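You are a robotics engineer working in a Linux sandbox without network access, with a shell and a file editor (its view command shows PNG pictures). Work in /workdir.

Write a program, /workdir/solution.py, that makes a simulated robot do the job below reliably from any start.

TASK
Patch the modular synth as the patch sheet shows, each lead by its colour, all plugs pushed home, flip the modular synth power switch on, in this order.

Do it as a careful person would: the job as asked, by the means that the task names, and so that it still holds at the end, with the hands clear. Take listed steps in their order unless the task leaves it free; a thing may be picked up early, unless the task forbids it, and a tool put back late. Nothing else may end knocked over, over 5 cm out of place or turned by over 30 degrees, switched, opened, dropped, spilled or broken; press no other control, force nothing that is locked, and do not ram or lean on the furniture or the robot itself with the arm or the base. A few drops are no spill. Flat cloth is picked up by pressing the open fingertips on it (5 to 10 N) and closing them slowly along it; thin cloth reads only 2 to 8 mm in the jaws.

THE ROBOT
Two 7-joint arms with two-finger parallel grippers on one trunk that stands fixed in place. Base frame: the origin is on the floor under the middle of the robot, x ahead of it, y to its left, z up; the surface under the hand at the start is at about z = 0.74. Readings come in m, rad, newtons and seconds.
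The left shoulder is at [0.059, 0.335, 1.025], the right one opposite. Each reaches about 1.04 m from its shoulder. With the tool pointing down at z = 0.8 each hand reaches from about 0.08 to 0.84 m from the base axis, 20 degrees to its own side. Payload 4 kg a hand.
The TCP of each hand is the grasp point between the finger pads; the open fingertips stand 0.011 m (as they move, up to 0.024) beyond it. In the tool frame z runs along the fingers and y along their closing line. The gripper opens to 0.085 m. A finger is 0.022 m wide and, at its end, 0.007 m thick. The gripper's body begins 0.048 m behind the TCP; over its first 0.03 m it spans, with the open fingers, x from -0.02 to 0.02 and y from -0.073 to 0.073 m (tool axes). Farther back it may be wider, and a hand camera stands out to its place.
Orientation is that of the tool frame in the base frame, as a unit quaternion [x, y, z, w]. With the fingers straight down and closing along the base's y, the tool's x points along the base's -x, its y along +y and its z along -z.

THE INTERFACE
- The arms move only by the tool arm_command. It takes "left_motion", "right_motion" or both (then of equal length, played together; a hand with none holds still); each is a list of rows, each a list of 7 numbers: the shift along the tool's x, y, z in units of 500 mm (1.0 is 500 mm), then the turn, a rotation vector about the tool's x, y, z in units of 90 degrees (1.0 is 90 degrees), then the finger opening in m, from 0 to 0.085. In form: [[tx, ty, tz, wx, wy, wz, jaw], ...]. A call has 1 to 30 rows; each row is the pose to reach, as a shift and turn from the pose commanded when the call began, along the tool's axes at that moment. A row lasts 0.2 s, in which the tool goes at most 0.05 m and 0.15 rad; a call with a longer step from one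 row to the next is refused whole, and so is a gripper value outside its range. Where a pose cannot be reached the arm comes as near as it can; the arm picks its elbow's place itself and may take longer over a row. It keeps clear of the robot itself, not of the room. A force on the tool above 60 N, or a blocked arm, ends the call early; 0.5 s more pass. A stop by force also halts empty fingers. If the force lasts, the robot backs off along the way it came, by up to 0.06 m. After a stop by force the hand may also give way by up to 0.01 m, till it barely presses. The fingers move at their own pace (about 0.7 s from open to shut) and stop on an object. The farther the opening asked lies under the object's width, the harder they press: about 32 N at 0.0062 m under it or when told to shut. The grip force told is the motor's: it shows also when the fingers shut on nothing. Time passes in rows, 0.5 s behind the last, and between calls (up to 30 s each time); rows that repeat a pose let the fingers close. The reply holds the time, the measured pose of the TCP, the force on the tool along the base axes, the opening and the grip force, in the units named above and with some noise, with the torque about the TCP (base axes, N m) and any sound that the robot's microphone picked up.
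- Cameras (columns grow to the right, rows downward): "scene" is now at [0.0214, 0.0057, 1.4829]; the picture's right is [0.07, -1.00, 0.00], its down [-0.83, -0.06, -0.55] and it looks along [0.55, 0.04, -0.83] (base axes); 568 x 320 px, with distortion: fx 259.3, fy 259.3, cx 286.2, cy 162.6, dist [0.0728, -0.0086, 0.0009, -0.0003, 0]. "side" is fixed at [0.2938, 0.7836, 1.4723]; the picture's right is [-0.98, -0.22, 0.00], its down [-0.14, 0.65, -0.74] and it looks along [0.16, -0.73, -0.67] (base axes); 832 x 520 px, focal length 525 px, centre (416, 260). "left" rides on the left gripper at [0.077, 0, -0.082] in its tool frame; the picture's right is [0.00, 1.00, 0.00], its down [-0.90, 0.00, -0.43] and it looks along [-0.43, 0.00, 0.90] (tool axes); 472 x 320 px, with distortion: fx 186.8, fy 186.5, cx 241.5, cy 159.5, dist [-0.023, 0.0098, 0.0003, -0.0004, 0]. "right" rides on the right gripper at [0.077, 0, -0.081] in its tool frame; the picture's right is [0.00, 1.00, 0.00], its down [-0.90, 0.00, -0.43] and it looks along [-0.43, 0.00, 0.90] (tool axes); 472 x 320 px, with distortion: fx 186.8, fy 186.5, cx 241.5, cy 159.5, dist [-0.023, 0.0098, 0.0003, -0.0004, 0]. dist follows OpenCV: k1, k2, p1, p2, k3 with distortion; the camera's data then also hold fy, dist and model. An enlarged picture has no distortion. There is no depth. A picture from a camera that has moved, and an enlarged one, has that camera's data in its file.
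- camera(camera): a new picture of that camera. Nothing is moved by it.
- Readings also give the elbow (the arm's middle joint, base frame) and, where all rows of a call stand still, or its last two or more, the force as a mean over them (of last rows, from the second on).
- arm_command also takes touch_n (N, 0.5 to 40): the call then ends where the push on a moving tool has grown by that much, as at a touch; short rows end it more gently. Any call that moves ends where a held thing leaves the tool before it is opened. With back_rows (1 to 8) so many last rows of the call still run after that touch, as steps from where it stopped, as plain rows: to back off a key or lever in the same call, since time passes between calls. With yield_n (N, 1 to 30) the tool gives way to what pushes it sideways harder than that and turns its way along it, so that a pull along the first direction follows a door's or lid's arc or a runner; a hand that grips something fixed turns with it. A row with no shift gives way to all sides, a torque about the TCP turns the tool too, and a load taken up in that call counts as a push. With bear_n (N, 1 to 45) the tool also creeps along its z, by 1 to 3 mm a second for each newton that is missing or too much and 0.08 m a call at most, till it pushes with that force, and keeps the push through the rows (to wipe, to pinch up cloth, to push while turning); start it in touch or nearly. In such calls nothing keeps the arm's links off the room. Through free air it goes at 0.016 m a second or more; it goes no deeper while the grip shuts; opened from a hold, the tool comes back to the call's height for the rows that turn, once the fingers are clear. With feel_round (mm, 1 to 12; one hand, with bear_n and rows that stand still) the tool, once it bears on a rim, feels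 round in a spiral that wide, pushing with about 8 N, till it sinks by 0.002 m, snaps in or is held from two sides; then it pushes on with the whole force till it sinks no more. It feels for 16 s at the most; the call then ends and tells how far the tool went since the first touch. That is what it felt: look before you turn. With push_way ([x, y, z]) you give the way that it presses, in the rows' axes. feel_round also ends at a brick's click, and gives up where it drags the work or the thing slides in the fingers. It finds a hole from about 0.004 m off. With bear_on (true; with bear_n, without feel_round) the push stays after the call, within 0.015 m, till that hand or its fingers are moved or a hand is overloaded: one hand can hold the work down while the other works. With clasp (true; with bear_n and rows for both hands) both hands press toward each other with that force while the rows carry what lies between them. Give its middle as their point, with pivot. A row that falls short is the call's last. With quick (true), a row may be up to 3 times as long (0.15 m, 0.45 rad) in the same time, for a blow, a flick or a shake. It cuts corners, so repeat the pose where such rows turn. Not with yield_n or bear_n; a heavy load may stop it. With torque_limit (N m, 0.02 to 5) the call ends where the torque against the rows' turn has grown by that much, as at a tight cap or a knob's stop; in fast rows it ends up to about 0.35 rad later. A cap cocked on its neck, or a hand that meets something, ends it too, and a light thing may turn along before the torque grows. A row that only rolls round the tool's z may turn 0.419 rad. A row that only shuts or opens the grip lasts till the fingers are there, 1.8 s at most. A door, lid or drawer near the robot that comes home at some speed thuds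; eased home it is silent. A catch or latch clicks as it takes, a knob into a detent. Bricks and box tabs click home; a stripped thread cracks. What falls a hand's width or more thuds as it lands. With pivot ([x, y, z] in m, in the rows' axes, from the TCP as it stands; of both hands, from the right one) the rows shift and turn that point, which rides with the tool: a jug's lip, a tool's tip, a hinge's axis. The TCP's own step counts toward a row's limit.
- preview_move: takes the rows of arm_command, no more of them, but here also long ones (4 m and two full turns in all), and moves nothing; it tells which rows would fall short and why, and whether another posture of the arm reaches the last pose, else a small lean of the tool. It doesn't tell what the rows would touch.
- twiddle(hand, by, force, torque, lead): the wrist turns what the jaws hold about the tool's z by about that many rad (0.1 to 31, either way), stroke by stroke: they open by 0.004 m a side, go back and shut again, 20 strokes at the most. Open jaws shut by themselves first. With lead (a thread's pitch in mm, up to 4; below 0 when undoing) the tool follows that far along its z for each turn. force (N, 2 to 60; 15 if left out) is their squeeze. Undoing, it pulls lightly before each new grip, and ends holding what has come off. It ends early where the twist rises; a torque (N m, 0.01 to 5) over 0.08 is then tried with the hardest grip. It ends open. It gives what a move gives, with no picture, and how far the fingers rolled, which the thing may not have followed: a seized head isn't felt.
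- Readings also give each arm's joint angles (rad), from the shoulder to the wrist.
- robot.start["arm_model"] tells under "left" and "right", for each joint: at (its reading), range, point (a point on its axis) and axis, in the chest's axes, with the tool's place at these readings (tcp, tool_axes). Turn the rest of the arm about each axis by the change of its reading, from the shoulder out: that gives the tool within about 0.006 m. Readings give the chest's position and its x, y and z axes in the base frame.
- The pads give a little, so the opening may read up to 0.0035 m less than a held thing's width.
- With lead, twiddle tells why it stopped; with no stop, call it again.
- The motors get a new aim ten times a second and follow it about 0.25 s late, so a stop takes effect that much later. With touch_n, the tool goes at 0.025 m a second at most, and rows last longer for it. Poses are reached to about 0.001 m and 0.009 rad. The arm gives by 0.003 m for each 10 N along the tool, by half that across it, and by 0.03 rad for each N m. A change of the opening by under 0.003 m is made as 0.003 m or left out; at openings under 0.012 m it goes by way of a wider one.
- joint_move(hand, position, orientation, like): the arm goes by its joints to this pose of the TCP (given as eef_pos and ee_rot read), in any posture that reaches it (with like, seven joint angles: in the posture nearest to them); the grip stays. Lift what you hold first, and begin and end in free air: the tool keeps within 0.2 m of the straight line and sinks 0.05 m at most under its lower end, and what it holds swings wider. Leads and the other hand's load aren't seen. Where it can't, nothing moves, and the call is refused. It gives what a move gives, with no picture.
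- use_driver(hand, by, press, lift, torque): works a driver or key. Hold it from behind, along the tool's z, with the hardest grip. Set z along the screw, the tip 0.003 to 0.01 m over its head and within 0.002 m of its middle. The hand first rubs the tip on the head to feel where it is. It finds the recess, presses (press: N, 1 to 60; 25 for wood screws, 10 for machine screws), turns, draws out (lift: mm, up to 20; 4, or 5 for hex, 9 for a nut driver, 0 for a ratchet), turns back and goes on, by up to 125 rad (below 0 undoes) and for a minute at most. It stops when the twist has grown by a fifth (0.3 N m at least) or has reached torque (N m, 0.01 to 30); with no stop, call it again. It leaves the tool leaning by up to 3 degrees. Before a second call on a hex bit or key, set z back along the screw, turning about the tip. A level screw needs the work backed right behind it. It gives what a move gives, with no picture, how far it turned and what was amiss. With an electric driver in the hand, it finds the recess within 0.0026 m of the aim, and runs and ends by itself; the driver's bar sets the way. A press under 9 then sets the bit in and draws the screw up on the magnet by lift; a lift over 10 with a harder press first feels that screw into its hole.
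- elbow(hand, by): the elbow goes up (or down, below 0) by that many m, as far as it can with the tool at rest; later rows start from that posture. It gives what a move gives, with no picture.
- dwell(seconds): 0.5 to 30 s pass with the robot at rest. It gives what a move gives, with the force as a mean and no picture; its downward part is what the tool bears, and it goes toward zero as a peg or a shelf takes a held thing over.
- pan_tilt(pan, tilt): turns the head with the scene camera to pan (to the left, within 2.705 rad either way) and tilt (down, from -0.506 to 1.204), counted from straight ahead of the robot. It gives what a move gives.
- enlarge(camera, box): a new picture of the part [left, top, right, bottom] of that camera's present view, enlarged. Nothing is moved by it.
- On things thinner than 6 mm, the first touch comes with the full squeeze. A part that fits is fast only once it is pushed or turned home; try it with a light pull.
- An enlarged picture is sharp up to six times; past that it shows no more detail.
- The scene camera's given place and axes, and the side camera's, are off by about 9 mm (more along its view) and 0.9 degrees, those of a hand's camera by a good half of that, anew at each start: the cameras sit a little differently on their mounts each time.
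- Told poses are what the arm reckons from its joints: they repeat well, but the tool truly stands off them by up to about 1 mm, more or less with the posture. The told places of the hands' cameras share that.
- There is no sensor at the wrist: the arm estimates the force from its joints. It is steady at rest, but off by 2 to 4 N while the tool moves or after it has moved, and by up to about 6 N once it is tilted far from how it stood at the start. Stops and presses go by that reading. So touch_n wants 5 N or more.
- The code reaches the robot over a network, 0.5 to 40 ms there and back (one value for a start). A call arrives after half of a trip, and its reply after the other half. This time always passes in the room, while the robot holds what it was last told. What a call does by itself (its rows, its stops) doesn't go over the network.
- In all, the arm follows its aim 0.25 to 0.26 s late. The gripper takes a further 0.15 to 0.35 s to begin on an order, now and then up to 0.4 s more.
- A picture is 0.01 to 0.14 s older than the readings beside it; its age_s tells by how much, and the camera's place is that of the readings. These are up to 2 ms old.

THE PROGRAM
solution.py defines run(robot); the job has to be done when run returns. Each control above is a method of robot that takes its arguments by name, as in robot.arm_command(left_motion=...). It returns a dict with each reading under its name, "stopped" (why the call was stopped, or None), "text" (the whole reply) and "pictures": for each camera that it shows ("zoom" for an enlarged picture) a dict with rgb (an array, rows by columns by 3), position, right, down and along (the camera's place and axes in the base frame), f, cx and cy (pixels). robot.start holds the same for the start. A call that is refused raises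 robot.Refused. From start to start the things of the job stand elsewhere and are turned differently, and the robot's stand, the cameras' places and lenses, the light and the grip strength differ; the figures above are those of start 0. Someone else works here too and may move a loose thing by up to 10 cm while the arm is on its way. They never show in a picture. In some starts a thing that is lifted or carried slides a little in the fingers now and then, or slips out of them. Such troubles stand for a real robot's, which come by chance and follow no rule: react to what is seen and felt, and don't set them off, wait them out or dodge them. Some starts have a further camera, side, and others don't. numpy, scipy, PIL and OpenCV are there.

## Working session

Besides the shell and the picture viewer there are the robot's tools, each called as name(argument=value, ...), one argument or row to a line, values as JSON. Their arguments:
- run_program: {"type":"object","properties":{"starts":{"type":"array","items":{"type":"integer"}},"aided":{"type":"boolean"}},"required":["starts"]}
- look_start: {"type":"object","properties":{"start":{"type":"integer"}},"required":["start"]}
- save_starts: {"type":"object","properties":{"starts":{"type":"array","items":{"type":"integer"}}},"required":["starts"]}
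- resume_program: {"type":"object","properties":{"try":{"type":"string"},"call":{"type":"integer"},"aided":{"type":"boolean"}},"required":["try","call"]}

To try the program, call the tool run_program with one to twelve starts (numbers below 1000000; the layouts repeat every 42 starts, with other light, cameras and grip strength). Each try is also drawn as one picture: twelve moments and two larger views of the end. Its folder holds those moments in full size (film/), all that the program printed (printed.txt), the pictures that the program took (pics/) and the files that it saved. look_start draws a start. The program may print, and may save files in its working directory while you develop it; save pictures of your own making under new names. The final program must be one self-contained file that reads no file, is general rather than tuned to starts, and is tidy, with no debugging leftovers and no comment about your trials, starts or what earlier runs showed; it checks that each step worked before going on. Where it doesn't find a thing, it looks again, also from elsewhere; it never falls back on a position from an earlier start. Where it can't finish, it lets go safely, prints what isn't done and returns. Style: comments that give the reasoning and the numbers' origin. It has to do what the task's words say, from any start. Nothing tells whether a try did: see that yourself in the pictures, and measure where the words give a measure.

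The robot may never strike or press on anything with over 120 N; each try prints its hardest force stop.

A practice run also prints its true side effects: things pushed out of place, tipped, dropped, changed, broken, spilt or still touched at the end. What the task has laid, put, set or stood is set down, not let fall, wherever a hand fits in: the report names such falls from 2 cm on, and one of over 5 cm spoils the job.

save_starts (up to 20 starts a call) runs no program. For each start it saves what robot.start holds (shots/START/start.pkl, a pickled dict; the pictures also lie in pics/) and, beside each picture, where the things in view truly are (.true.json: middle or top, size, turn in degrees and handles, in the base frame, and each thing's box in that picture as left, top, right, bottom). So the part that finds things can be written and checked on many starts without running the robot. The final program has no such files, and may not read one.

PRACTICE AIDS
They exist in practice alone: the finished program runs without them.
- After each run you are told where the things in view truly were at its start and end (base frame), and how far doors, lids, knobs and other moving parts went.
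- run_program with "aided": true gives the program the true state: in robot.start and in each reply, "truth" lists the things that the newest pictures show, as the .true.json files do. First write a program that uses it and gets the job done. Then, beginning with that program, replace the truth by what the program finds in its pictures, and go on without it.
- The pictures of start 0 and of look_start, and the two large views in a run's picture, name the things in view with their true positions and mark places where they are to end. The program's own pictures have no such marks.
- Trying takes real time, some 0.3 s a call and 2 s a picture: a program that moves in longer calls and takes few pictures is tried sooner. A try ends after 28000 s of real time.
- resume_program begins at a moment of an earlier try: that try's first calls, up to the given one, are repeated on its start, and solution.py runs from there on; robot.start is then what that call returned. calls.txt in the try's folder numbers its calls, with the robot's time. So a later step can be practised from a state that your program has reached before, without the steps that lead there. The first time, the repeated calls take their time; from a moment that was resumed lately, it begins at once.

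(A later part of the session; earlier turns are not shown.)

```bash
cd /workdir && cat src/90_job.py src/75_grips.py src/70_eyes.py
```

```text
# ---------------------------------------------------------------- the job

def patching_order(patch):
    """Leads whose jacks lie behind those of others come first, as the hands come from the front."""
    left, order = dict(patch), []

    def shuts_in(colour):
        behind = sum(c == column and r < row for column, row in left[colour] for jacks in left.values() for c, r in jacks)
        return behind, sum(row for _, row in left[colour])

    while left:
        order.append(min(left, key=shuts_in))
        del left[order[-1]]
    return order


class Job:
    def __init__(self, robot):
        self.robot, self.reading, self.room = robot, robot.start, Room()
        self.hands = {name: Hand(self, name) for name in ("left", "right")}
        left, right = self.hands.values()
        left.other, right.other = right, left
        self.survey = Survey(self)
        self.random = np.random.default_rng(0)
        self.patch = {}
        self.troubles = 0       # with the present lead
        self.last_trouble = None
        self.heard = Counter()
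        self.pulled = 0         # pops that are accounted for
        self.home = set()       # jacks whose plugs are right in
        self.powered = False

    def call(self, control, **arguments):
        try:
            reply = getattr(self.robot, control)(**arguments)
        except self.robot.Refused as refusal:
            raise Trouble(f"{control} was refused ({refusal})")
        self.reading = {**self.reading, **reply}
        sounds = reply["text"].partition("heard")[2].split("\n")[0]
        self.heard.update(sound for sound in ("snap", "pop", "click") if sound in sounds)
        LOG[0] = self.reading["time_s"]  #DEV
        if sounds: log("HEARD", sounds)  #DEV
        if reply["stopped"] and "touch" not in str(arguments) and "feel" not in str(arguments): log("STOPPED", reply["stopped"])  #DEV
        return reply

    def attempt(self, step, *arguments):
        try:
            step(*arguments)
            return True
        except Trouble as trouble:
            log("TROUBLE", trouble)
            self.last_trouble = trouble
            return False

    def ranked(self, options):
        """Options (cost, ...), cheapest first. After troubles the costs are shaken up, so as to try other ways."""
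        return sorted(((cost + self.random.uniform(0, max(0, self.troubles - 1)), *rest) for cost, *rest in options),
                      key=lambda option: option[0])

    def park(self, hand):
        """Beside the synth and out of the head camera's way, turned as it will be to catch a plug."""
        x, y = (0.42, 0.0) if self.room.panel is None else self.room.panel.place([0.04, -0.08, 0])[:2]
        place = np.array([np.clip(x, 0.36, 0.45), 0.6 * y + 0.33 * hand.side, 1.12])
        if norm(hand.pose.p - place) > 0.03:
            hand.fly_to([Pose(place, attitude(-hand.side * np.radians(degrees), np.radians(20))) for degrees in (80, 55, 20)])

    def withdraw(self, hand):
        """Up and back, out from between the leads."""
        rise = self.room.table + 0.27 - hand.pose.p[2]
        if rise > 0.01:
            planned = hand.best_plan([(k, [shifted(hand.pose, share * rise * (UP - back * hand.pose.R[:, 2] * [1, 1, 0]))])
                                      for k, (share, back) in enumerate(itertools.product((1, 0.6), (0.4, 0, 1, -0.4)))], 1, from_here=True)
            if planned:
                hand.trace(planned[1])
            else:
                hand.nudge(0.05 * UP)

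    def collect_hands(self):
        """After a trouble: empty hands open and come away, and the synth is looked for anew."""
        for hand in self.hands.values():
            if hand.gap < EMPTY:
                hand.held = None
        for hand in self.hands.values():
            if hand.held is None:
                hand.grip(max(hand.jaw, JAW_NARROW))
                if hand.pose.p[2] < self.room.table + 0.3:
                    hand.nudge(-0.04 * hand.aim.R[:, 2])
                    self.withdraw(hand)
        if self.patch:
            self.survey.follow_synth()

    def clear_hands(self):
        for hand in self.hands.values():
            hand.grip(JAW_NARROW)
            self.withdraw(hand)
            self.park(hand)

    def prepare(self):
        self.clear_hands()
        self.survey.find_synth()
        self.survey.calibrate()
        self.patch = self.survey.read_patch()

    def inspect(self):
        """A plug that is pulled from its spring pops. Where that was heard and not meant, or a plug is seen to stand
        well proud, those that are not seen to be home are struck off, to be pressed in or plugged anew."""
        self.clear_hands()
        self.survey.follow_synth()
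        popped, self.pulled = self.heard["pop"] > self.pulled, self.heard["pop"]
        for column in (0, 3):
            views = self.eyes.zooms(lattice(self.room.panel.jack((column + 1, 1)) + 0.02 * UP, (0.05, 0.08, 0.03), 0.01))
            for jack in [jack for jack in self.home if column <= jack[0] < column + 3]:
                height = Sight(self, self.room.plugged[jack]).standing(views, jack)
                if popped if height is None else height > (0.0025 if popped else 0.005):
                    log("STRUCK", jack, height)
                    self.home.remove(jack)

    def switch_on(self):
        """Press the rocker's far end, marked ON, with the edge of the shut fingertips. It stands 13 mm over the panel
        and clicks down to 7 mm; no switch takes over 40 N."""
        hand, panel = self.hands["right"], self.room.panel
        spot, options = panel.place([ROCKER[0], ROCKER[1] + 0.01, 0.03]), []
        for degrees, tilt in itertools.product((90, 70, 110, 50, 30, 0), (20, 30, 10)):
            axes = attitude(panel.yaw + np.radians(degrees), np.radians(tilt))
            pose = Pose(spot - axes @ [PAD - 0.001, 0, fingertip(0)], axes)
            options.append((abs(degrees - 90) / 20 + abs(tilt - 20) / 20, [shifted(pose, 0.15 * UP - 0.03 * axes[:, 2] * [1, 1, 0]), pose]))
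        planned = hand.best_plan(options)
        if not planned:
            raise Trouble("the power switch cannot be reached")
        hand.fly(planned[1][0])
        hand.grip(0)
        hand.trace(planned[1])
        hand.nudge(-0.013 * UP, touch_n=6)
        hand.drive(-UP, hand.pose.p[2] - planned[2][1][1].p[2] + 0.026, 45, "click")
        hand.slide(planned[2][1][1])
        self.withdraw(hand)
        self.park(hand)
        if not self.survey.lamp_lit():
            raise Trouble("the power lamp is not lit")
        self.powered = True

    def unpatched(self):
        return [colour for colour in patching_order(self.patch)[:N_LEADS] if not self.home.issuperset(self.patch[colour])]

    def work(self):
        if not restore(self):  #DEV
          if not any(self.attempt(self.prepare) for _ in range(3)):
            return
        for _ in range(3):
            for colour in self.unpatched():
                log("=====", colour)
                Lead(self, colour, self.patch[colour]).patch()
                if self.heard["pop"] > self.pulled:
                    break       # mend that before more leads shut it in
            self.attempt(self.inspect)
            if not self.unpatched():
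                break
        # The power comes last, so it stays off while the patch is not whole.
        for self.troubles in range(4):
            if self.unpatched() or self.attempt(self.switch_on):
                break
            self.attempt(self.collect_hands)


def run(robot):
    robot = Counted(robot)  #DEV
    job = Job(robot)
    job.work()
    job.attempt(job.clear_hands)
    if not job.powered:
        leads = ", ".join(job.unpatched() if job.patch else ["all"]) or "none"
        print(f"Not done: the power is not seen to be on; leads still to be patched: {leads}. Last trouble: {job.last_trouble}.")
    job.eyes.look("scene")  #DEV
    job.eyes.zooms(job.room.panel.place(lattice(np.array([0.04, 0, 0.03]), (0.2, 0.1, 0.06), 0.02)))  #DEV
    log("END", job.powered, job.heard)  #DEV
# ---------------------------------------------------------------- grips

PAD = 0.011                     # half a finger's width
GRIP_ANGLE = np.radians(40)     # between tool and plug: with less the palm meets the cable, with more the camera the panel
JAW_NARROW = 0.022              # leaves 5 mm each side of a plug, and room for its neighbours
EMPTY = 0.0012                  # the opening reads less than this only on nothing; the 4 mm cable reads 2.5 mm


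def grip_of(angle, depth, flipped=False, bare=0.008):
    """A plug in tool axes, at that angle to the fingers, its pin on the camera's side unless flipped. The pads
    reach past its axis by depth and leave so much of the body bare, to stay off the panel when it is home."""
    side, tip = -1 if flipped else 1, fingertip(2 * PLUG_RADIUS)
    sin, cos = np.sin(angle), np.cos(angle)
    axis, ahead = np.array([side * sin, 0, cos]), np.array([-side * cos, 0, sin])
    return Plug((tip * cos + PAD * sin + bare) * axis + (tip * sin + PAD * cos - depth) * ahead, axis)


# For a plug that hangs or stands free: deeper would hide its outline from the other hand's camera.
FREE_GRIP = grip_of(GRIP_ANGLE, 0.009)
# The pads' lowest corners close round the cable's sleeve just behind the body and push on its shoulder.
SHOULDER_GRIP = grip_of(GRIP_ANGLE, 2 * PAD * np.cos(GRIP_ANGLE), bare=BODY + 0.001)


def pose_for(plug, grip, ahead, skew=0.0):
    """The tool's pose in which the grip is that plug, with the fingers coming at it along ahead.
    With skew they stand turned about that way, and will swing a loose plug into line as they close."""
    if skew:
        axis = rotation(skew * ahead) @ plug.axis
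        plug = Plug(plug.at(-0.02) + 0.02 * axis, axis)     # the pads' corner comes 20 mm behind the foot
    axes = frame(plug.axis, ahead) @ frame(grip.axis, UP).T
    return Pose(plug.foot - axes @ grip.foot, axes)


def hand_room(room, poses, gap, skip=None):
    """Least room round the hand alone at each of the poses."""
    return room.clearance(*hand_outline(np.array([p.p for p in poses]), np.array([p.R for p in poses]), gap), skip=skip)


def in_turns(hands, courses):
    """Shares two hands' courses out in turns, so that they keep apart and the lead between them stays slack.
    Gives [(hand, postures)] with the fewest turns, or None."""
    (middles_a, radii_a), (middles_b, radii_b) = (arm_outline(h.chain, q, h.gap) for h, q in zip(hands, courses))
    room = np.array([apart(middles_b, radii_b, middles, radii_a) for middles in middles_a])
    ends = []
    for hand, q in zip(hands, courses):
        p, rot = hand.chain.forward(q)[:2]
        ends.append(p + rot @ hand.held.at(-BODY))
    span = ends[0][:, None] - ends[1]
    # A level span needs 70 mm of the cable for its two bends, a hanging one has only one bend.
    slack = np.maximum(CABLE - 0.07 + 0.15 * abs(span[..., 2]), norm(span[0, 0]) + 0.002) - norm(span)
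    fine = (room > min(0.012, room[0, 0] - 0.002)) & (slack > 0)
    ways, queue = {(0, 0): []}, [(0, 0)]
    for here in queue:
        for k in (0, 1):
            there = list(here)
            while there[k] + 1 < fine.shape[k]:
                there[k] += 1
                if not fine[tuple(there)]:
                    break
                if tuple(there) not in ways:
                    ways[tuple(there)] = ways[here] + [(hands[k], courses[k][here[k]:there[k] + 1])]
                    queue.append(tuple(there))
    return ways.get((fine.shape[0] - 1, fine.shape[1] - 1))


# ---------------------------------------------------------------- looking

class Eyes:
    """The three cameras that every start has, with what has been learnt of their errors."""

    def __init__(self, job):
        self.job = job
        self.mounts = {name: np.zeros(6) for name in ("scene", "left", "right")}
        self.whites = {name: (200, 200, 200) for name in self.mounts}
        self.lenses = {name: View(job.robot.start["pictures"][name], name, np.zeros(6)) for name in self.mounts}
        self.on_tool = {name: Pose((self.lenses[name].p - hand.pose.p) @ hand.pose.R, hand.pose.R.T @ self.lenses[name].R)
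                        for name, hand in job.hands.items()}

    def view(self, picture, camera):
        return View(picture, camera, self.mounts[camera], self.whites[camera])

    def look(self, camera):
        self.lenses[camera] = self.view(self.job.call("camera", camera=camera)["pictures"][camera], camera)
        return self.lenses[camera]

    def lens(self, camera, pose=None):
        """The camera's geometry (no new picture) with its hand at the pose, or as it stands."""
        lens = copy.copy(self.lenses[camera])
        if camera in self.on_tool:
            pose, seat = pose or self.job.hands[camera].pose, self.on_tool[camera]
            lens.told = Pose(pose.p + pose.R @ seat.p, pose.R @ seat.R)
        lens.remount(self.mounts[camera])
        return lens

    def zoom(self, camera, points):
        """An enlarged picture that takes in the points, at most six times, as no more detail comes beyond that."""
        lens = self.lens(camera)
        pixels = np.clip(lens.project(points), 0, lens.size)
        half = np.clip((np.ptp(pixels, axis=0) / 2 / lens.size).max(), 1 / 12, 0.5) * lens.size
        middle = np.clip((pixels.max(0) + pixels.min(0)) / 2, half, lens.size - half)
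        box = np.round(np.r_[middle - half, middle + half]).astype(int).tolist()
        return self.view(self.job.call("enlarge", camera=camera, box=box)["pictures"]["zoom"], camera)

    def zooms(self, points):
        """Enlarged pictures from all cameras that look at the middle of the points."""
        return [self.zoom(camera, points) for camera in self.mounts if self.lens(camera).shows(points.mean(0), 10)]

    def behind_arm(self, view, point):
        sight = np.linspace(view.p, point, 40)[None]
        return any(apart(sight, np.zeros(40), *hand.outline())[0] < 0 for hand in self.job.hands.values())

    def facing(self, hand, target, axes, distance):
        """The tool's pose, with these axes, from which its camera looks straight at the target."""
        seat = self.on_tool[hand.name]
        return Pose(target - axes @ (seat.p + distance * seat.R[:, 2]), axes)

    def turn_head(self, target):
        towards = target - self.lenses["scene"].p
        self.job.call("pan_tilt", pan=float(np.arctan2(towards[1], towards[0])),
                      tilt=float(np.arctan2(-towards[2], norm(towards[:2]))))
        return self.look("scene")

    def learn_whites(self, views, panel):
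        points = panel.place([[(c * PITCH + u, v, 0) for u in (-0.022, 0.022) for v in np.linspace(-0.07, 0.07, 15)]
                              for c in (-2, 0, 2)])
        for camera in {view.camera for view in views}:
            colours = [view.sample(points)[view.shows(points, 2)] for view in views if view.camera == camera]
            self.whites[camera] = np.median(np.concatenate(colours), 0)
```

```bash
cd /workdir && cat src/30_room.py src/40_hand.py
```

```text
# ---------------------------------------------------------------- obstacles and routes

class Panel:
    """Where the synth's front panel lies."""

    def __init__(self, origin, yaw):
        self.origin, self.yaw = np.array(origin), yaw
        self.axes = np.array([level(yaw - np.pi / 2), level(yaw), UP])

    def place(self, uvw):
        return self.origin + np.asarray(uvw) @ self.axes

    def local(self, points):
        return (points - self.origin) @ self.axes.T

    def jack(self, jack):
        column, row = jack
        return self.place([(column - 2) * PITCH, ROWS[row], 0.001])


def box_distance(points, low, high):
    out = np.maximum(np.asarray(low) - points, points - np.asarray(high))
    return norm(np.maximum(out, 0)) + np.minimum(out.max(-1), 0)


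def post_distance(points, foot, height, radius):
    rel = points - foot
    rel[..., 2] -= np.clip(rel[..., 2], 0, height - radius)
    return norm(rel) - radius


def fingertip(gap):
    """How far the fingertips stand beyond the TCP: they swing on 57.5 mm links, from 11 mm (open) to 24 mm."""
    return np.sqrt(0.0575 ** 2 - (gap / 2 - 0.0057) ** 2) - 0.033


FINGER_BALLS = 10


def hand_balls(gap):
    """The hand's outline as balls (x, y, z, radius) in tool axes; the first FINGER_BALLS are the fingers."""
    h, tip = gap / 2, fingertip(gap)
    paired = [(x, h + 0.007, tip - back, 0.007) for x in (-0.004, 0.004) for back in (0.007, 0.019)]
    paired += [(0, h + 0.006, tip - 0.033, 0.012), (0, h + 0.022, tip - 0.049, 0.013),
               (0, 0.038 + 0.58 * h, -0.045 - 0.4 * h, 0.012), (0, 0.053 + 0.15 * h, -0.066 - 0.5 * h, 0.013),
               (0, 0.012 + h / 2, -0.045, 0.02), (0, 0.025, -0.08, 0.024), (0.06, 0.026, -0.152, 0.025)]
    single = [(0, 0, -z, 0.041) for z in (0.125, 0.165, 0.21, 0.26)]
    single += [(-0.043, 0, -0.097, 0.022), (0.083, 0, -0.099, 0.021), (0.055, 0, -0.113, 0.012), (0.06, 0, -0.152, 0.025)]
    return np.array([(x, side * y, z, r) for x, y, z, r in paired for side in (1, -1)] + single)


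def hand_outline(p, rot, gap):
    balls = hand_balls(gap)
    return p[:, None] + balls[:, :3] @ rot.transpose(0, 2, 1), balls[:, 3]


def arm_outline(chain, q, gap):
    """Middles and radii of balls round hand, forearm and upper arm, for each row of q."""
    p, rot, joints, _ = chain.forward(q)
    middles, radii = hand_outline(p, rot, gap)
    share = np.linspace(0, 1, 7)[:-1, None]
    links = [joints[:, a, None] * (1 - share) + joints[:, b, None] * share for a, b in ((5, 3), (3, 1))]
    return np.concatenate([middles, *links], 1), np.r_[radii, np.full(12, 0.058)]


class Room:
    """What the arms must keep off."""

    def __init__(self):
        self.panel = None
        self.sheet = None       # (middle of the lower edge, axes: along it, up its face, out of its face)
        self.plugged = {}       # jack -> colour
        self.dangling = None    # the tip of a plug that hangs from a hand

    @property
    def table(self):
        return TABLE_Z if self.panel is None else self.panel.origin[2] - PANEL_HEIGHT

    def clearance(self, middles, radii, loops=False, skip=None):
        """Least room round each set of balls. Fingers may come down to the table. With loops, the air
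        that leads arch or hang through counts too; skip is a jack whose plug is meant to be touched."""
        room = middles[..., 2] - self.table
        room[:, :FINGER_BALLS] += 0.02
        room = np.minimum(room, post_distance(middles, (0, 0, TABLE_Z), 0.85, 0.07))    # the head's mast
        for side in (-1, 1):                                                            # the arms' pedestals
            room[:, :-9] = np.minimum(room[:, :-9], post_distance(middles[:, :-9], (0.06, 0.33 * side, TABLE_Z), 0.35, 0.065))
        if self.panel is not None:
            local = self.panel.local(middles)
            room = np.min([room, *(box_distance(local, *box) for box in CASE)], 0)
            posts = [((c - 2) * PITCH, KNOB_V, KNOB_HEIGHT + 0.004, KNOB_RADIUS) for c in range(6)]
            posts += [((c - 2) * PITCH, ROWS[r], 0.042, 0.006) for c, r in self.plugged if (c, r) != skip]
            posts += [(ROCKER[0], ROCKER[1] + v, 0.017, 0.011) for v in (-0.009, 0.009)]
            for u, v, height, radius in posts:
                room = np.minimum(room, post_distance(local, (u, v, 0), height, radius))
            if loops and self.plugged:
                room = np.minimum(room, box_distance(local, (-0.15, -0.08, 0), (0.21, 0.12, 0.16)))
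        if loops and self.dangling is not None:
            room = np.minimum(room, post_distance(middles, self.dangling, 0.3, 0.012))
        if self.sheet is not None:
            local = (middles - self.sheet[0]) @ self.sheet[1].T
            room = np.minimum(room, box_distance(local, (-SHEET[0] / 2, 0, -0.2), (SHEET[0] / 2, SHEET[1], 0)) - 0.012)
        return (room - radii).min(-1)


def apart(middles, radii, other_middles, other_radii):
    """Least distance from each set of balls to one other set."""
    gaps = cdist(middles.reshape(-1, 3), other_middles) - other_radii
    return (gaps.min(1).reshape(len(middles), len(radii)) - radii).min(-1)


def strain(chain, q):
    """What speaks against a posture: joints near their ends, a low elbow, a straight wrist or shoulder."""
    elbow = chain.forward(q)[2][:, 3, 2]
    return (6 * np.maximum(0, 0.3 - chain.margin(q)) + 5 * np.maximum(0, 1.22 - elbow)
            + 3 * np.maximum(0, 0.45 - q[:, 3]) + 2 * np.maximum(0, 0.25 - abs(q[:, 5])) + 2 * np.maximum(0, 0.2 - abs(q[:, 1])))


def steps_through(poses):
    """The poses with others put in, 6 cm or 0.3 rad apart at most, and where the given ones stand in that list."""
    steps, marks = [poses[0]], [0]
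    for a, b in zip(poses, poses[1:]):
        n = int(max(norm(b.p - a.p) / 0.06, norm(turn_of(a.R.T @ b.R)) / 0.3)) + 1
        steps += [between(a, b, k / n) for k in range(1, n + 1)]
        marks.append(len(steps) - 1)
    return steps, marks


def thread(chain, steps, free, first, first_cost=None):
    """Cheapest run of postures through the steps that begins with one of first (dynamic programming).
    free(q, k) tells which postures are clear at step k. Gives (cost, postures), or None."""
    cost = np.zeros(len(first)) if first_cost is None else first_cost
    layers, links = [first], []
    for k, pose in enumerate(steps[1:], 1):
        before, q = layers[-1], chain.postures(pose)
        if not len(q) or not len(before):
            return None
        q = q[free(q, k)]
        travel = norm(q[None] - before[:, None])
        i, j = np.nonzero(travel < 1.8)
        if not len(i):
            return None
        # Two postures follow one another only if the tool stays on its way half way between them.
        half = between(steps[k - 1], pose, 0.5)
        p, rot = chain.forward((before[i] + q[j]) / 2)[:2]
        keep = (norm(p - half.p) < 0.012) & ((rot * half.R).sum((1, 2)) > 2.99)
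        total = np.full(travel.shape, np.inf)
        total[i[keep], j[keep]] = (cost[:, None] + 0.3 * travel + 0.3 * travel ** 2)[i[keep], j[keep]]
        alive = np.isfinite(total.min(0))
        if not alive.any():
            return None
        layers.append(q[alive])
        links.append(total.argmin(0)[alive])
        cost = total.min(0)[alive] + strain(chain, q[alive]) * (1.0 if k == len(steps) - 1 else 0.15)
    if not len(cost):
        return None
    index = [int(cost.argmin())]
    for link in links[::-1]:
        index.append(link[index[-1]])
    return cost.min(), np.array([layer[i] for layer, i in zip(layers, index[::-1])])


# ---------------------------------------------------------------- one hand

class Hand:
    """Moves one arm. Long moves go by joints, in postures planned here; short ones go straight."""

    def __init__(self, job, name):
        self.job, self.name, self.side = job, name, 1 if name == "left" else -1
        start = job.reading
        self.chain = Chain(start["arm_model"][name], np.array(start["chest position"]), np.array(start["chest axes"]))
        self.aim = self.pose
        self.jaw = min(self.gap, 0.085)
        self.other = None
        self.held = None        # the plug between the fingers, in tool axes

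    def read(self, what):
        return self.job.reading[f"{self.name}_{what}"]

    @property
    def pose(self):
        return Pose(np.array(self.read("eef_pos")), Rotation.from_quat(self.read("ee_rot")).as_matrix())

    @property
    def q(self):
        return np.array(self.read("joint angles"))

    @property
    def gap(self):
        return self.read("finger_gap")

    @property
    def force(self):
        return np.array(self.read("ft_force"))

    def outline(self):
        middles, radii = arm_outline(self.chain, self.q[None], self.gap)
        return middles[0], radii

    def room_round(self, q, loops=False, alone=False, skip=None):
        """Least room round the arm in each posture; the other arm counts as 12 mm stouter than it is."""
        middles, radii = arm_outline(self.chain, q, max(self.gap, JAW_NARROW))
        room = self.job.room.clearance(middles, radii, loops, skip)
        return room if alone else np.minimum(room, apart(middles, radii, *self.other.outline()) - 0.012)

    # -- straight moves

    def rows(self, pose, step, jaw):
        shift, turn = self.aim.R.T @ (pose.p - self.aim.p), turn_of(self.aim.R.T @ pose.R)
        n = min(26, int(max(norm(shift) / step, norm(turn) / 0.12)) + 1)
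        return [[*(shift * k / n / 0.5).tolist(), *(turn * k / n / (np.pi / 2)).tolist(), float(jaw)] for k in range(1, n + 1)]

    def slide(self, pose, step=0.03, jaw=None, rest=0, **options):
        """Straight to the pose, then so many rows at rest. Tells whether it got there unstopped."""
        self.jaw = self.jaw if jaw is None else jaw
        rows = self.rows(pose, step, self.jaw)
        reply = self.job.call("arm_command", **{f"{self.name}_motion": rows + rows[-1:] * rest}, **options)
        short = bool(reply["stopped"]) or "out of reach" in reply["text"]
        self.aim = self.pose if short or "bear_n" in options else pose
        if self.jaw == 0:
            self.check_hold()
        return not short

    def nudge(self, by, **options):
        return self.slide(shifted(self.aim, by), **options)

    def correct(self, goal):
        """From the measured pose to the goal: what the arm stands off its aim stays the same over a short way."""
        self.slide(Pose(goal.p + self.aim.p - self.pose.p, goal.R @ self.pose.R.T @ self.aim.R), step=0.01)

    def grip(self, jaw):
        self.slide(self.aim, jaw=jaw, rest=2)

    def drive(self, way, travel, force, sound):
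        """Push or pull along way till the sound is heard, within that travel and force; then take the load off.
        Under load the arm gives by some 0.7 mm and 1.2 mrad a newton, enough to cock a pin in its jack,
        so each step of 3 mm also sets the measured pose back on its line. Tells whether the sound came."""
        start, unloaded, before = self.pose, self.force, self.job.heard[sound]
        for _ in range(25):
            off = start.p - self.pose.p
            self.slide(Pose(self.aim.p + off + (0.003 - off @ way) * way, start.R @ self.pose.R.T @ self.aim.R), 0.0015, rest=2)
            log("push", (self.pose.p - start.p) @ way * 1e3, self.force, self.job.heard[sound] - before)
            if self.job.heard[sound] > before or (self.pose.p - start.p) @ way > travel or (unloaded - self.force) @ way > force:
                break
        self.slide(self.pose)
        return self.job.heard[sound] > before

    # -- moves by joints

    def swing(self, q):
        """To the posture q, all joints together; in pieces, since the robot refuses wide swings."""
        begin = self.q
        pieces = int(abs(q - begin).max() / 1.3) + 1
        for k in range(1, pieces + 1):
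            self.joint_step(begin + (q - begin) * k / pieces)

    def joint_step(self, q, halvings=2):
        p, rot = (a[0] for a in self.chain.forward(q[None])[:2])
        try:
            reply = self.job.call("joint_move", hand=self.name, position=p.tolist(),
                                  orientation=Rotation.from_matrix(rot).as_quat().tolist(), like=q.tolist())
        except Trouble:
            if not halvings:
                raise
            self.joint_step((self.q + q) / 2, halvings - 1)
            return self.joint_step(q, halvings - 1)
        self.aim = self.pose if reply["stopped"] else Pose(p, rot)
        if reply["stopped"] and norm(self.pose.p - p) > 0.01:
            raise Trouble(f"the {self.name} arm was stopped ({reply['stopped']})")

    def way_to(self, goal):
        """Postures that lead the empty hand to the posture goal, over the things on the table; None if there are none."""
        begin, table = self.q, self.job.room.table

        def spare(q):
            """Room to spare: to solid things, to the leads' loops, and to the bench, which holds things that
            are not modelled, so that the arm had better stay high and near the work."""
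            middles = arm_outline(self.chain, q, self.gap)[0]
            bench = np.minimum(middles[..., 2] - table - 0.17, np.minimum(0.9 - abs(middles[..., 1]), middles[..., 0] + 0.25))
            return np.c_[self.room_round(q) - 0.02, self.room_round(q, loops=True) - 0.01, bench.min(1)]

        ends = np.array([begin, goal])
        places, short = self.chain.forward(ends)[0], np.minimum(spare(ends), 0) - 0.004

        def clear(a, b):
            # Where an end of the way is short of room, so may be the postures near it.
            q = np.linspace(a, b, int(abs(b - a).max() / 0.06) + 2)
            away = norm(self.chain.forward(q)[0][:, None] - places)[..., None]
            return (spare(q) > np.minimum((short + [0.08, 0.2, 0.2] * away).min(1), 0)).all()

        if clear(begin, goal):
            return [goal]
        # Else grow ways from both ends through ever wider scattered postures, till one posture joins both.
        trees = [[begin]], [[goal]]
        for spread in np.linspace(0.1, 1.0, 500):
            via = begin + self.job.random.random() * (goal - begin) + self.job.random.normal(0, spread, 7)
            if self.chain.margin(via) < JOINT_MARGIN or not clear(via, via):
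                continue
            links = []
            for tree in trees:
                nearest = [tree[0]] + sorted(tree[1:], key=lambda way: norm(way[-1] - via))[:2]
                links.append(next((way for way in nearest if clear(way[-1], via)), None))
                tree += [links[-1] + [via]] if links[-1] else []
            if all(links):
                return links[0][1:] + [via] + links[1][::-1]
        return None

    def plan(self, poses, from_here=False, alone_from=99, skip=None):
        """Postures for a run of poses, begun in the present posture or else in any: (cost, postures) or None.
        From the pose numbered alone_from on, the other arm is taken to have made way."""
        steps, marks = steps_through([self.pose] * from_here + poses)
        shared = marks[alone_from] if alone_from < len(marks) else len(steps)

        def free(q, k):
            return self.room_round(q, alone=k >= shared, skip=skip) > 0.002

        if from_here:
            return thread(self.chain, steps, free, self.q[None])
        first = self.chain.postures(steps[0])
        if not len(first):
            return None
        first = first[free(first, 0)]
        return thread(self.chain, steps, free, first, 0.25 * abs(first - self.q).max(-1) + strain(self.chain, first))

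    def best_plan(self, options, enough=3, **how):
        """Of options (cost, poses, ...), cheapest first, the best of the first few that can be done,
        as (cost, postures, option); None if none can."""
        plans = []
        for option in self.job.ranked(options)[:60]:
            planned = self.plan(option[1], **how)
            if planned:
                plans.append((option[0] + planned[0], planned[1], option))
            if len(plans) == enough:
                break
        return min(plans, key=lambda plan: plan[0], default=None)

    def fly(self, posture):
        """Empty-handed to the posture."""
        way = self.way_to(posture)
        if not way:
            raise Trouble(f"the {self.name} hand has no clear way")
        for q in way:
            self.swing(q)

    def fly_to(self, poses):
        """Empty-handed to the first of these poses that can be reached."""
        planned = self.best_plan([(k, [pose]) for k, pose in enumerate(poses)], enough=1)
        if not planned:
            raise Trouble(f"the {self.name} hand cannot get there")
        self.fly(planned[1][0])

    def trace(self, postures):
        """Along planned postures (the first is the present one), leaving out those that lie on the way anyhow."""
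        p, rot = self.chain.forward(postures)[:2]

        def direct(i, j):
            way_p, way_rot = self.chain.forward(np.linspace(postures[i], postures[j], j - i + 1))[:2]
            return (abs(postures[j] - postures[i]).max() < 1.0 and norm(way_p - p[i:j + 1]).max() < 0.012
                    and (way_rot * rot[i:j + 1]).sum((1, 2)).min() > 2.98)

        i = 0
        while i < len(postures) - 1:
            i = max([i + 1] + [j for j in range(i + 2, len(postures)) if direct(i, j)])
            self.joint_step(postures[i])
            self.check_hold()
            self.other.check_hold()

    def check_hold(self):
        if self.held is not None and self.gap < EMPTY:
            self.held = None
            raise Trouble(f"the plug slipped from the {self.name} hand")
```

```bash
cd /workdir && cat src/72_survey.py && cat t33.py cases.py dev.py show.py t34.py
```

```text
# ---------------------------------------------------------------- the survey

class Survey:
    """Finds the synth and the sheet and keeps track of them, calibrates the cameras and reads the sheet."""

    def __init__(self, job):
        self.job, self.eyes, self.room = job, job.eyes, job.room

    def zoom_on(self, camera, panel):
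        return self.eyes.zoom(camera, panel.place(lattice(np.zeros(3), (0.17, 0.1, 0), 0.01)))

    def find_synth(self):
        """Roughly, with the head's camera; if it is not in sight, the head looks round the table."""
        panel = find_panel(self.eyes.look("scene"))
        for y in (0, 0.35, -0.35):
            panel = panel or find_panel(self.eyes.turn_head(np.array([0.55, y, TABLE_Z])))
        if not panel:
            raise Trouble("the synth is not to be seen")
        self.room.panel = panel
        # Aimed a little behind the panel, the head has the leads and the sheet in view too.
        self.room.sheet = find_sheet(self.eyes.turn_head(panel.place([0.05, 0.06, 0])), self.room)

    def calibrate(self):
        """The cameras sit some 6 mm and half a degree off their told places, and a jack forgives under 2 mm.
        Views of the panel from differently turned hands tell each camera's error from the panel's own place."""
        views = []
        for hand in self.job.hands.values():
            taken = 0
            for u, heading, tilt, distance in ((0.0, -10, -15, 0.26), (-0.08, 45, -5, 0.23), (-0.05, -60, 15, 0.21),
                                               (-0.06, -90, 30, 0.21), (0.0, -35, -10, 0.22), (-0.05, 20, 15, 0.22)):
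                axes = attitude(np.radians(heading) * hand.side, np.radians(tilt))
                try:
                    hand.fly_to([self.eyes.facing(hand, self.room.panel.place([u * hand.side, 0, 0]), axes, distance)])
                except Trouble:
                    continue
                views.append(self.eyes.look(hand.name))
                if len(views) == 1:
                    self.room.panel = find_panel(views[0], self.room.panel) or self.room.panel
                taken += 1
                if taken == 4:
                    break
            self.job.park(hand)
            if taken < 2:
                raise Trouble(f"the {hand.name} hand cannot look at the panel")
        hands = {name: np.zeros(6) for name in self.job.hands}
        panel, mounts, agreed = fit_panel(views, self.room.panel, hands, (0.018, 0.012, 0.008, 0.004, 0.002))
        # The head's camera may be 30 mm off at the panel: begin from where it sees the stripes itself.
        scene = self.zoom_on("scene", self.room.panel)
        offset = panel.origin - (find_panel(self.eyes.lenses["scene"], panel) or panel).origin
        _, head, head_agreed = fit_panel([scene], panel, {"scene": np.r_[offset @ scene.R, 0, 0, 0]}, (0.02, 0.008, 0.004, 0.002), 1e-5)
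        log("calibrated", panel.origin, panel.yaw, agreed, head_agreed, {k: v * 1e3 for k, v in {**mounts, **head}.items()})
        if min(agreed, head_agreed) < 0.6:
            raise Trouble("the cameras could not be calibrated")
        self.room.panel = panel
        self.eyes.mounts.update(mounts, **head)
        self.eyes.learn_whites(views + [scene], panel)

    def refit(self, views, panel):
        """Take the panel to be where the views show it, within 10 mm of the given one, if they show it well enough."""
        height = self.room.panel.origin[2]
        panel, _, agreed = fit_panel(views, Panel((*panel.origin[:2], height), panel.yaw), {}, (0.01, 0.005, 0.002), 0.005, lift_play=1e-4)
        log("synth", [v.camera for v in views], (panel.origin - self.room.panel.origin) * 1e3, panel.yaw - self.room.panel.yaw, agreed)
        if agreed > 0.3:    # leads, fingers and their shadows hide up to half of the rims
            self.room.panel = panel
        return agreed > 0.3

    def follow_synth(self):
        """The synth stands loose: 7 N sideways slide it, and someone may move it."""
        if not self.refit([self.zoom_on("scene", self.room.panel)], self.room.panel):
            for camera in self.eyes.mounts:
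                panel = find_panel(self.eyes.look(camera))
                if panel and self.refit([self.zoom_on(camera, panel)], panel):
                    break

    def follow_sheet(self):
        """Its stand is loose too. A place that is further off than someone would move it is a false find."""
        view = self.eyes.look("scene")
        sheet = fit_sheet(view, find_sheet(view, self.room))
        log("sheet", (sheet[0] - self.room.sheet[0]) * 1e3, sheet[1][0] @ self.room.sheet[1][0])
        if 0.015 < norm(sheet[0] - self.room.sheet[0]) < 0.15:
            self.room.sheet = sheet

    def register(self):
        """The hand cameras' errors as the arms now stand, found on the panel itself, so that the arms' own
        errors of about 1 mm drop out."""
        panel = self.room.panel
        views = [self.eyes.look(name) for name in self.job.hands if self.eyes.lens(name).shows(panel.place(plate_rims()[0])).mean() > 0.3]
        if not views or not self.refit(views, panel):
            raise Trouble("the synth is not where it was")
        mounts = dict(self.eyes.mounts)
        for view in views:
            _, fitted, agreed = fit_panel([view], self.room.panel, {view.camera: mounts[view.camera]}, (0.004, 0.002), 1e-6, 0.002)
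            log("registered", view.camera, (fitted[view.camera] - mounts[view.camera]) * 1e3, agreed)
            mounts.update(fitted if agreed > 0.3 else {})
        return mounts

    def read_patch(self):
        """With the head's camera, and failing that with a hand's from near by."""
        for hand in (None, None, *self.job.hands.values()):
            self.room.sheet = find_sheet(self.eyes.look("scene"), self.room)
            foot, axes = self.room.sheet
            if hand:
                tool = attitude(np.arctan2(-axes[2, 1], -axes[2, 0]), np.radians(25))
                hand.fly_to([self.eyes.facing(hand, foot + 0.14 * axes[1], tool, d) for d in (0.36, 0.32, 0.4)])
            view = self.eyes.zoom(hand.name if hand else "scene", foot + on_sheet([-0.08, 1.08], [[-0.08], [1.08]]).reshape(-1, 3) @ axes)
            sheet = fit_sheet(view, self.room.sheet)
            patch = read_sheet(view, sheet)
            if hand:
                self.job.park(hand)
            if patch:
                self.room.sheet = sheet
                return patch
        raise Trouble("the patch sheet could not be read")

    def lamp_lit(self):
        """Lit, the power lamp (4 mm) outshines the white plates; unlit it has under half their brightness."""
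        panel = self.room.panel
        spots = panel.place(lattice(np.array([*LAMP, 0.002]), (0.006, 0.006, 0), 0.0005)).reshape(25, 25, 3)
        views = self.eyes.zooms(spots.reshape(-1, 3))
        shine = [cv2.erode(view.sample(spots)[..., 1], np.ones((5, 5), np.uint8)).max() / min(view.white[1], 235) for view in views]
        log("LAMP", [v.camera for v in views], shine)
        return max(shine, default=0) > 0.9


from cases import *
import multiprocessing as mp
def solve(c):
    views=views_of(c); t=time.time()
    if c['kind']=='hand':
        pose=Pose(*c['pose']); was=Plug(*c['was'])
        if not (0.015<norm(was.foot)<0.06 and was.foot[0]>-0.003): was=FREE_GRIP
        for view in views:
            aside = (view.p - pose.p) @ pose.R[:, 1]
            if abs(aside) > 0.015:
                finger = itertools.product((-0.013, 0.013), np.sign(aside) * np.array([PLUG_RADIUS, 0.013]), (-0.04, 0.027))
                view.hide(pose.p + np.array(list(finger)) @ pose.R.T)
        middles = pose.p + lattice(np.array([0, 0, 0.022]), (0.02, 0.001, 0.02), 0.002) @ pose.R.T
        middles = pose.p + np.array([(x,y,z) for x in np.arange(-.02,.021,.002) for y in(-.002,-.001,0,.001,.002) for z in np.arange(0.002,.043,.002)]) @ pose.R.T
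        axes=flat_axes(5)[:, [0, 2, 1]]; axes=axes[axes@was.axis>0.4]
        def known(plug):
            grip = plug.to_tool(pose)
            return [grip.at(-BODY / 2)[1] / 0.0015, grip.axis[1] / 0.02, *(grip.foot - was.foot) / 0.005, *(grip.axis - was.axis) / 0.15]
        found = find_plugs(views, c['colour'], middles, axes @ pose.R.T, known, like=was.to_room(pose))
    else:
        near=old_of(c).at(-BODY/2)+np.array([.007,-.005,.004]); known=lambda p:[]
        found=find_plugs(views,c['colour'],lattice(near,*(((.09,.09,.06),.004) if len(views)==3 else ((.03,)*3,.003))),axes_round(-UP,110))
    if not found: return dict(score=0,plug=None,agree=[0]*len(views),t=time.time()-t)
    score,plug,agree=found[0]
    after=[float(Clues(v,c['colour'],plug.foot,False).outline_scores(Plug(plug.foot[None],plug.axis[None]))[0]) for v in views]
    return dict(score=score,plug=tuple(plug),agree=agree,after=after,t=time.time()-t)
def pic(c,r,W=280):
    ims=[]
    for v in views_of(c):
        im=v.rgb[...,::-1].copy(); p=Plug(*r['plug']) if r['plug'] else old_of(c)
        for q,col in((old_of(c),(0,255,255)),(p,(255,255,255))):
            for x in v.project(np.vstack([plug_rims(v,q)[0],q.at(PIN)])): cv2.circle(im,tuple(np.clip(np.round(x*16),-9e4,9e4).astype(int).tolist()),int(np.clip(v.scale(p.foot)*.005,8,22)),col,-1,cv2.LINE_AA,4)
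        m=np.clip(v.project(p.at(-.01)),0,v.size); h=max(35,.04*v.scale(p.foot)); k=W/2/h
        ims.append(cv2.warpAffine(im,np.array([[k,0,W/2-k*m[0]],[0,k,W/2-k*m[1]]]),(W,W),flags=cv2.INTER_CUBIC))
    im=np.hstack(ims); cv2.putText(im,f"{c['run'][9:]}/{c['call']} {r['score']:.2f} {r['agree']} {np.round(r.get('after',0),2)} was{c['agree']}",(3,14),0,.45,(0,255,0),1); return im
def pick(A,what):
    return [c for c in A if {'side':c['kind']=='hand' and c['side'],'grip':c['kind']=='hand' and not c['side'],'air':c['kind']=='air' and c['old'][0][2]>0.9}[what]]
if __name__=='__main__':
    A=pick(pickle.load(open('cases023.pkl','rb')),sys.argv[1])[::int(sys.argv[2]) if len(sys.argv)>2 else 1]
    with mp.Pool(2) as P: R=P.map(solve,A)
    pickle.dump((A,R),open(f'v/res_{sys.argv[1]}.pkl','wb'))
    d=np.array([norm(Plug(*r['plug']).at(PIN)-old_of(c).at(PIN))*1e3 if r['plug'] else 99 for c,r in zip(A,R)])
    print(len(A),'time',np.mean([r['t'] for r in R]),'tip diff pct',np.percentile(d,[25,50,75,90]),'>2mm',(d>2).sum())
    print('score pct',np.percentile([r['score'] for r in R],[0,5,25,50,75]),'min agree',np.percentile([sorted(r['agree'])[-2:][0] for r in R],[0,5,25,50,75]))
from dev import *
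import re
def nums(s): return [float(x) for x in re.findall(r'-?\d+\.?\d*(?:e[-+]?\d+)?',s)]
def seats(s):
    st=pickle.load(open(f'/workdir/shots/{s}/start.pkl','rb')); out={}
    for n in('left','right'):
        v=View(st['pictures'][n],n,np.zeros(6)); P=Pose(np.array(st[n+'_eef_pos']),Rotation.from_quat(st[n+'_ee_rot']).as_matrix())
        out[n]=Pose((v.p-P.p)@P.R,P.R.T@v.R)
    return out
def parse(run):
    s=int(run.split('start')[1]); seat=seats(s); C=calls_of(run); out=[]; colour=None; reg={}; was={}; holder=None; catcher=None; over=False
    for l in open(f'/workdir/runs/{run}/log.txt'):
        m=re.match(r'\[\d+s c(\d+) f(\d+)\] (\S+) ?(.*)',l)
        if not m: continue
        c,k,rest=int(m[1]),m[3],m[4]
        if k=='=====': colour=rest.strip(); was={}
        elif k=='pick':
            holder=rest.split()[0]; a=nums(rest[rest.rindex('['):]); was[holder]=tuple(grip_of(np.arccos(a[2]),PLUG_RADIUS-0.001,a[0]<0)); catcher=None
        elif k=='catch': catcher=rest.split()[0]; holder={'left':'right','right':'left'}[catcher]; was[catcher]=tuple(FREE_GRIP)
        elif k=='let': holder={'left':'right','right':'left'}[rest.split()[1]]; catcher=None
        elif k in('sheet','loose'): over=k=='sheet'
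        elif k=='registered':
            n=nums(rest); reg[rest.split()[0]]=np.array(n[:6])*1e-3*(n[6]>0.3)
        elif k in('bring','second'): reg={}
        elif k=='in_hand':
            h=rest.split()[0]; br=re.findall(r'\[([^\]]*)\]',rest); foot=np.array(nums(br[0]))*1e-3; agree=nums(br[1]); a=nums(rest.split(']')[1].split('[')[0])
            calls=list(range(c-len(agree)+1,c+1)); st=state(run,c); P=[lp(C[x]) for x in calls]
            scene=[p['rgb'].shape[1]==568 for p in P]
            cams=[h,'scene'][:len(P)] if any(scene) or len(P)==1 else ['left','right']
            side=not any(scene) and len(P)==2
            own=View(P[cams.index(h)],h,np.zeros(6)).told; R=own.R@seat[h].R.T; pose=(own.p-R@seat[h].p,R)
            old=(foot,unit([np.sin(np.radians(a[0])),a[1],np.cos(np.radians(a[0]))]))
            out.append(dict(run=run,call=c,kind='hand',side=side,hand=h,colour=colour,pose=pose,old=old,was=was.get(h,tuple(FREE_GRIP)),agree=agree,
                views=[(C[x],n,st['mounts'][n]+(reg.get(n,0) if side else 0),st['whites'][n]) for x,n in zip(calls,cams)]))
            if max(agree)>=16: was[h]=old
            if not side and catcher is None: holder=h
        elif k=='in_air':
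            br=re.findall(r'\[([^\]]*)\]',rest); agree=nums(br[2]); st=state(run,c)
            calls=list(range(c-len(agree)+1,c+1))
            if over or holder is None or not all(x in C for x in calls): continue
            other={'left':'right','right':'left'}[holder]
            cams=['scene',holder,other] if len(calls)==3 else ['scene',other]
            out.append(dict(run=run,call=c,kind='air',colour=colour,old=(np.array(nums(br[0])),np.array(nums(br[1]))),agree=agree,
                views=[(C[x],n,st['mounts'][n],st['whites'][n]) for x,n in zip(calls,cams)]))
    return out
def views_of(case): return [View(lp(f),n,m,w) for f,n,m,w in case['views']]
def old_of(case): return Plug(*case['old']).to_room(Pose(*case['pose'])) if case['kind']=='hand' else Plug(*case['old'])
if __name__=='__main__':
    A=[c for s in(0,3,8,11,20,29) for c in parse(f'023_start{s}')]
    pickle.dump(A,open('cases023.pkl','wb')); print(len(A),Counter((c['kind'],c.get('side')) for c in A))
import glob,json,pickle,sys,os,time
for _f in sorted(glob.glob('/workdir/src/[0-9]*.py')): exec(compile(open(_f).read(),_f,'exec'))
from cam import lp
np.set_printoptions(precision=4,suppress=True,linewidth=150)
def pics(run): return sorted(glob.glob(f'/workdir/runs/{run}/pics/*.png'))
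def load(run):
    """all views of a run as (name, View); zooms get the camera of the nearest wide view"""
    out=[];last={}
    for f in pics(run):
        n=os.path.basename(f)[:-4]; cam=n.split('_')[1]; p=lp(f)
        if cam=='zoom':
            cam=p.get('camera') or min(last,key=lambda c:np.linalg.norm(np.array(last[c])-p['position']))
        else: last[cam]=p['position']
        out.append((n,View(p,cam,np.zeros(6))))
    return out
def draw(view,pts,col=(0,255,0),img=None,sc=1,r=1):
    img=cv2.resize(view.rgb[...,::-1],None,fx=sc,fy=sc,interpolation=cv2.INTER_CUBIC) if img is None else img
    for p in np.reshape(view.project(pts),(-1,2)):
        if np.all(np.abs(p)<5000): cv2.circle(img,tuple(np.round(((p+.5)*sc-.5)*16).astype(int).tolist()),r*16,col,-1,cv2.LINE_AA,4)
    return img
def tile(ims,cols,out):
    H=max(i.shape[0] for i in ims);W=max(i.shape[1] for i in ims); rows=(len(ims)+cols-1)//cols
    o=np.zeros((rows*H,cols*W,3),np.uint8)
    for k,i in enumerate(ims): o[k//cols*H:k//cols*H+i.shape[0],k%cols*W:k%cols*W+i.shape[1]]=i
    cv2.imwrite(out,o)
def chains(s=0):
    st=pickle.load(open(f'/workdir/shots/{s}/start.pkl','rb'))
    return {n:Chain(st['arm_model'][n],np.array(st['chest position']),np.array(st['chest axes'])) for n in('left','right')}
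def state(run,call=9999):
    f=[f for f in sorted(glob.glob(f'/workdir/runs/{run}/state*.pkl')) if int(os.path.basename(f)[5:9])<=call][-1]
    return pickle.load(open(f,'rb'))
def calls_of(run):
    """call number -> picture file, for camera/enlarge calls"""
    C=[l.split() for l in open(f'/workdir/runs/{run}/calls.txt') if l.split() and l.split()[0].isdigit()]
    C=[int(c[0]) for c in C if c[3] in('camera','enlarge')]
    F=[f for f in pics(run) if not os.path.basename(f).startswith('000_')]
    F.sort(key=lambda f:int(os.path.basename(f).split('_')[0]))
    return dict(zip(C,F)) if len(C)==len(F) else print('mismatch',len(C),len(F))
def vat(run,call,cam):
    st=state(run,call); return View(lp(calls_of(run)[call]),cam,st['mounts'][cam],st['whites'][cam])
def withmask(v,c): return np.hstack([v.rgb[...,::-1],cv2.cvtColor((v.mask(c)*255).astype(np.uint8),cv2.COLOR_GRAY2BGR)])
log=lambda *a: (lambda o: None)(print(f"[{LOG[0]:.0f}s c0 f0]",*[round(float(t),4) if isinstance(t,(float,np.floating)) else t for t in a]))

import functools
calls_of=functools.lru_cache(None)(calls_of)
CAM={'s':'scene','l':'left','r':'right'}
def vv(run,spec):
    return vat(run,int(spec[:-1]),CAM[spec[-1]])
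from dev import *
# show.py cols RUN:colour:160s,161l ... -> v/a.png (picture over its mask)
ims=[]
for a in sys.argv[2:]:
    run,colour,specs=a.split(':')
    for sp in specs.split(','):
        v=vv(run,sp); im=v.rgb[...,::-1].copy()
        if colour: im=np.vstack([im,cv2.cvtColor((v.mask(colour)*255).astype(np.uint8),cv2.COLOR_GRAY2BGR)])
        W=1700//int(sys.argv[1]); im=cv2.resize(im,(W,im.shape[0]*W//im.shape[1]),interpolation=cv2.INTER_AREA)
        cv2.putText(im,run[4:]+' '+sp,(3,14),0,.45,(0,255,255),1); ims.append(im)
tile(ims,int(sys.argv[1]),'v/a.png')
from t33 import *
# t34.py what sortkey first n
A,R=pickle.load(open(f'v/res_{sys.argv[1]}.pkl','rb'))
key=dict(diff=lambda c,r:-(norm(Plug(*r['plug']).at(PIN)-old_of(c).at(PIN)) if r['plug'] else 1),score=lambda c,r:r['score'],agree=lambda c,r:sorted(r['agree'])[-2:][0],after=lambda c,r:sorted(r.get('after',[0]))[-2:][0])[sys.argv[2]]
L=sorted(zip(A,R),key=lambda x:key(*x))[int(sys.argv[3])::int(sys.argv[4]) if len(sys.argv)>4 else 1][:12]
print([round(float(key(*x)),4) for x in L])
tile([pic(c,r,280 if len(c['views'])<3 else 186) for c,r in L],3,'v/a.png')
```

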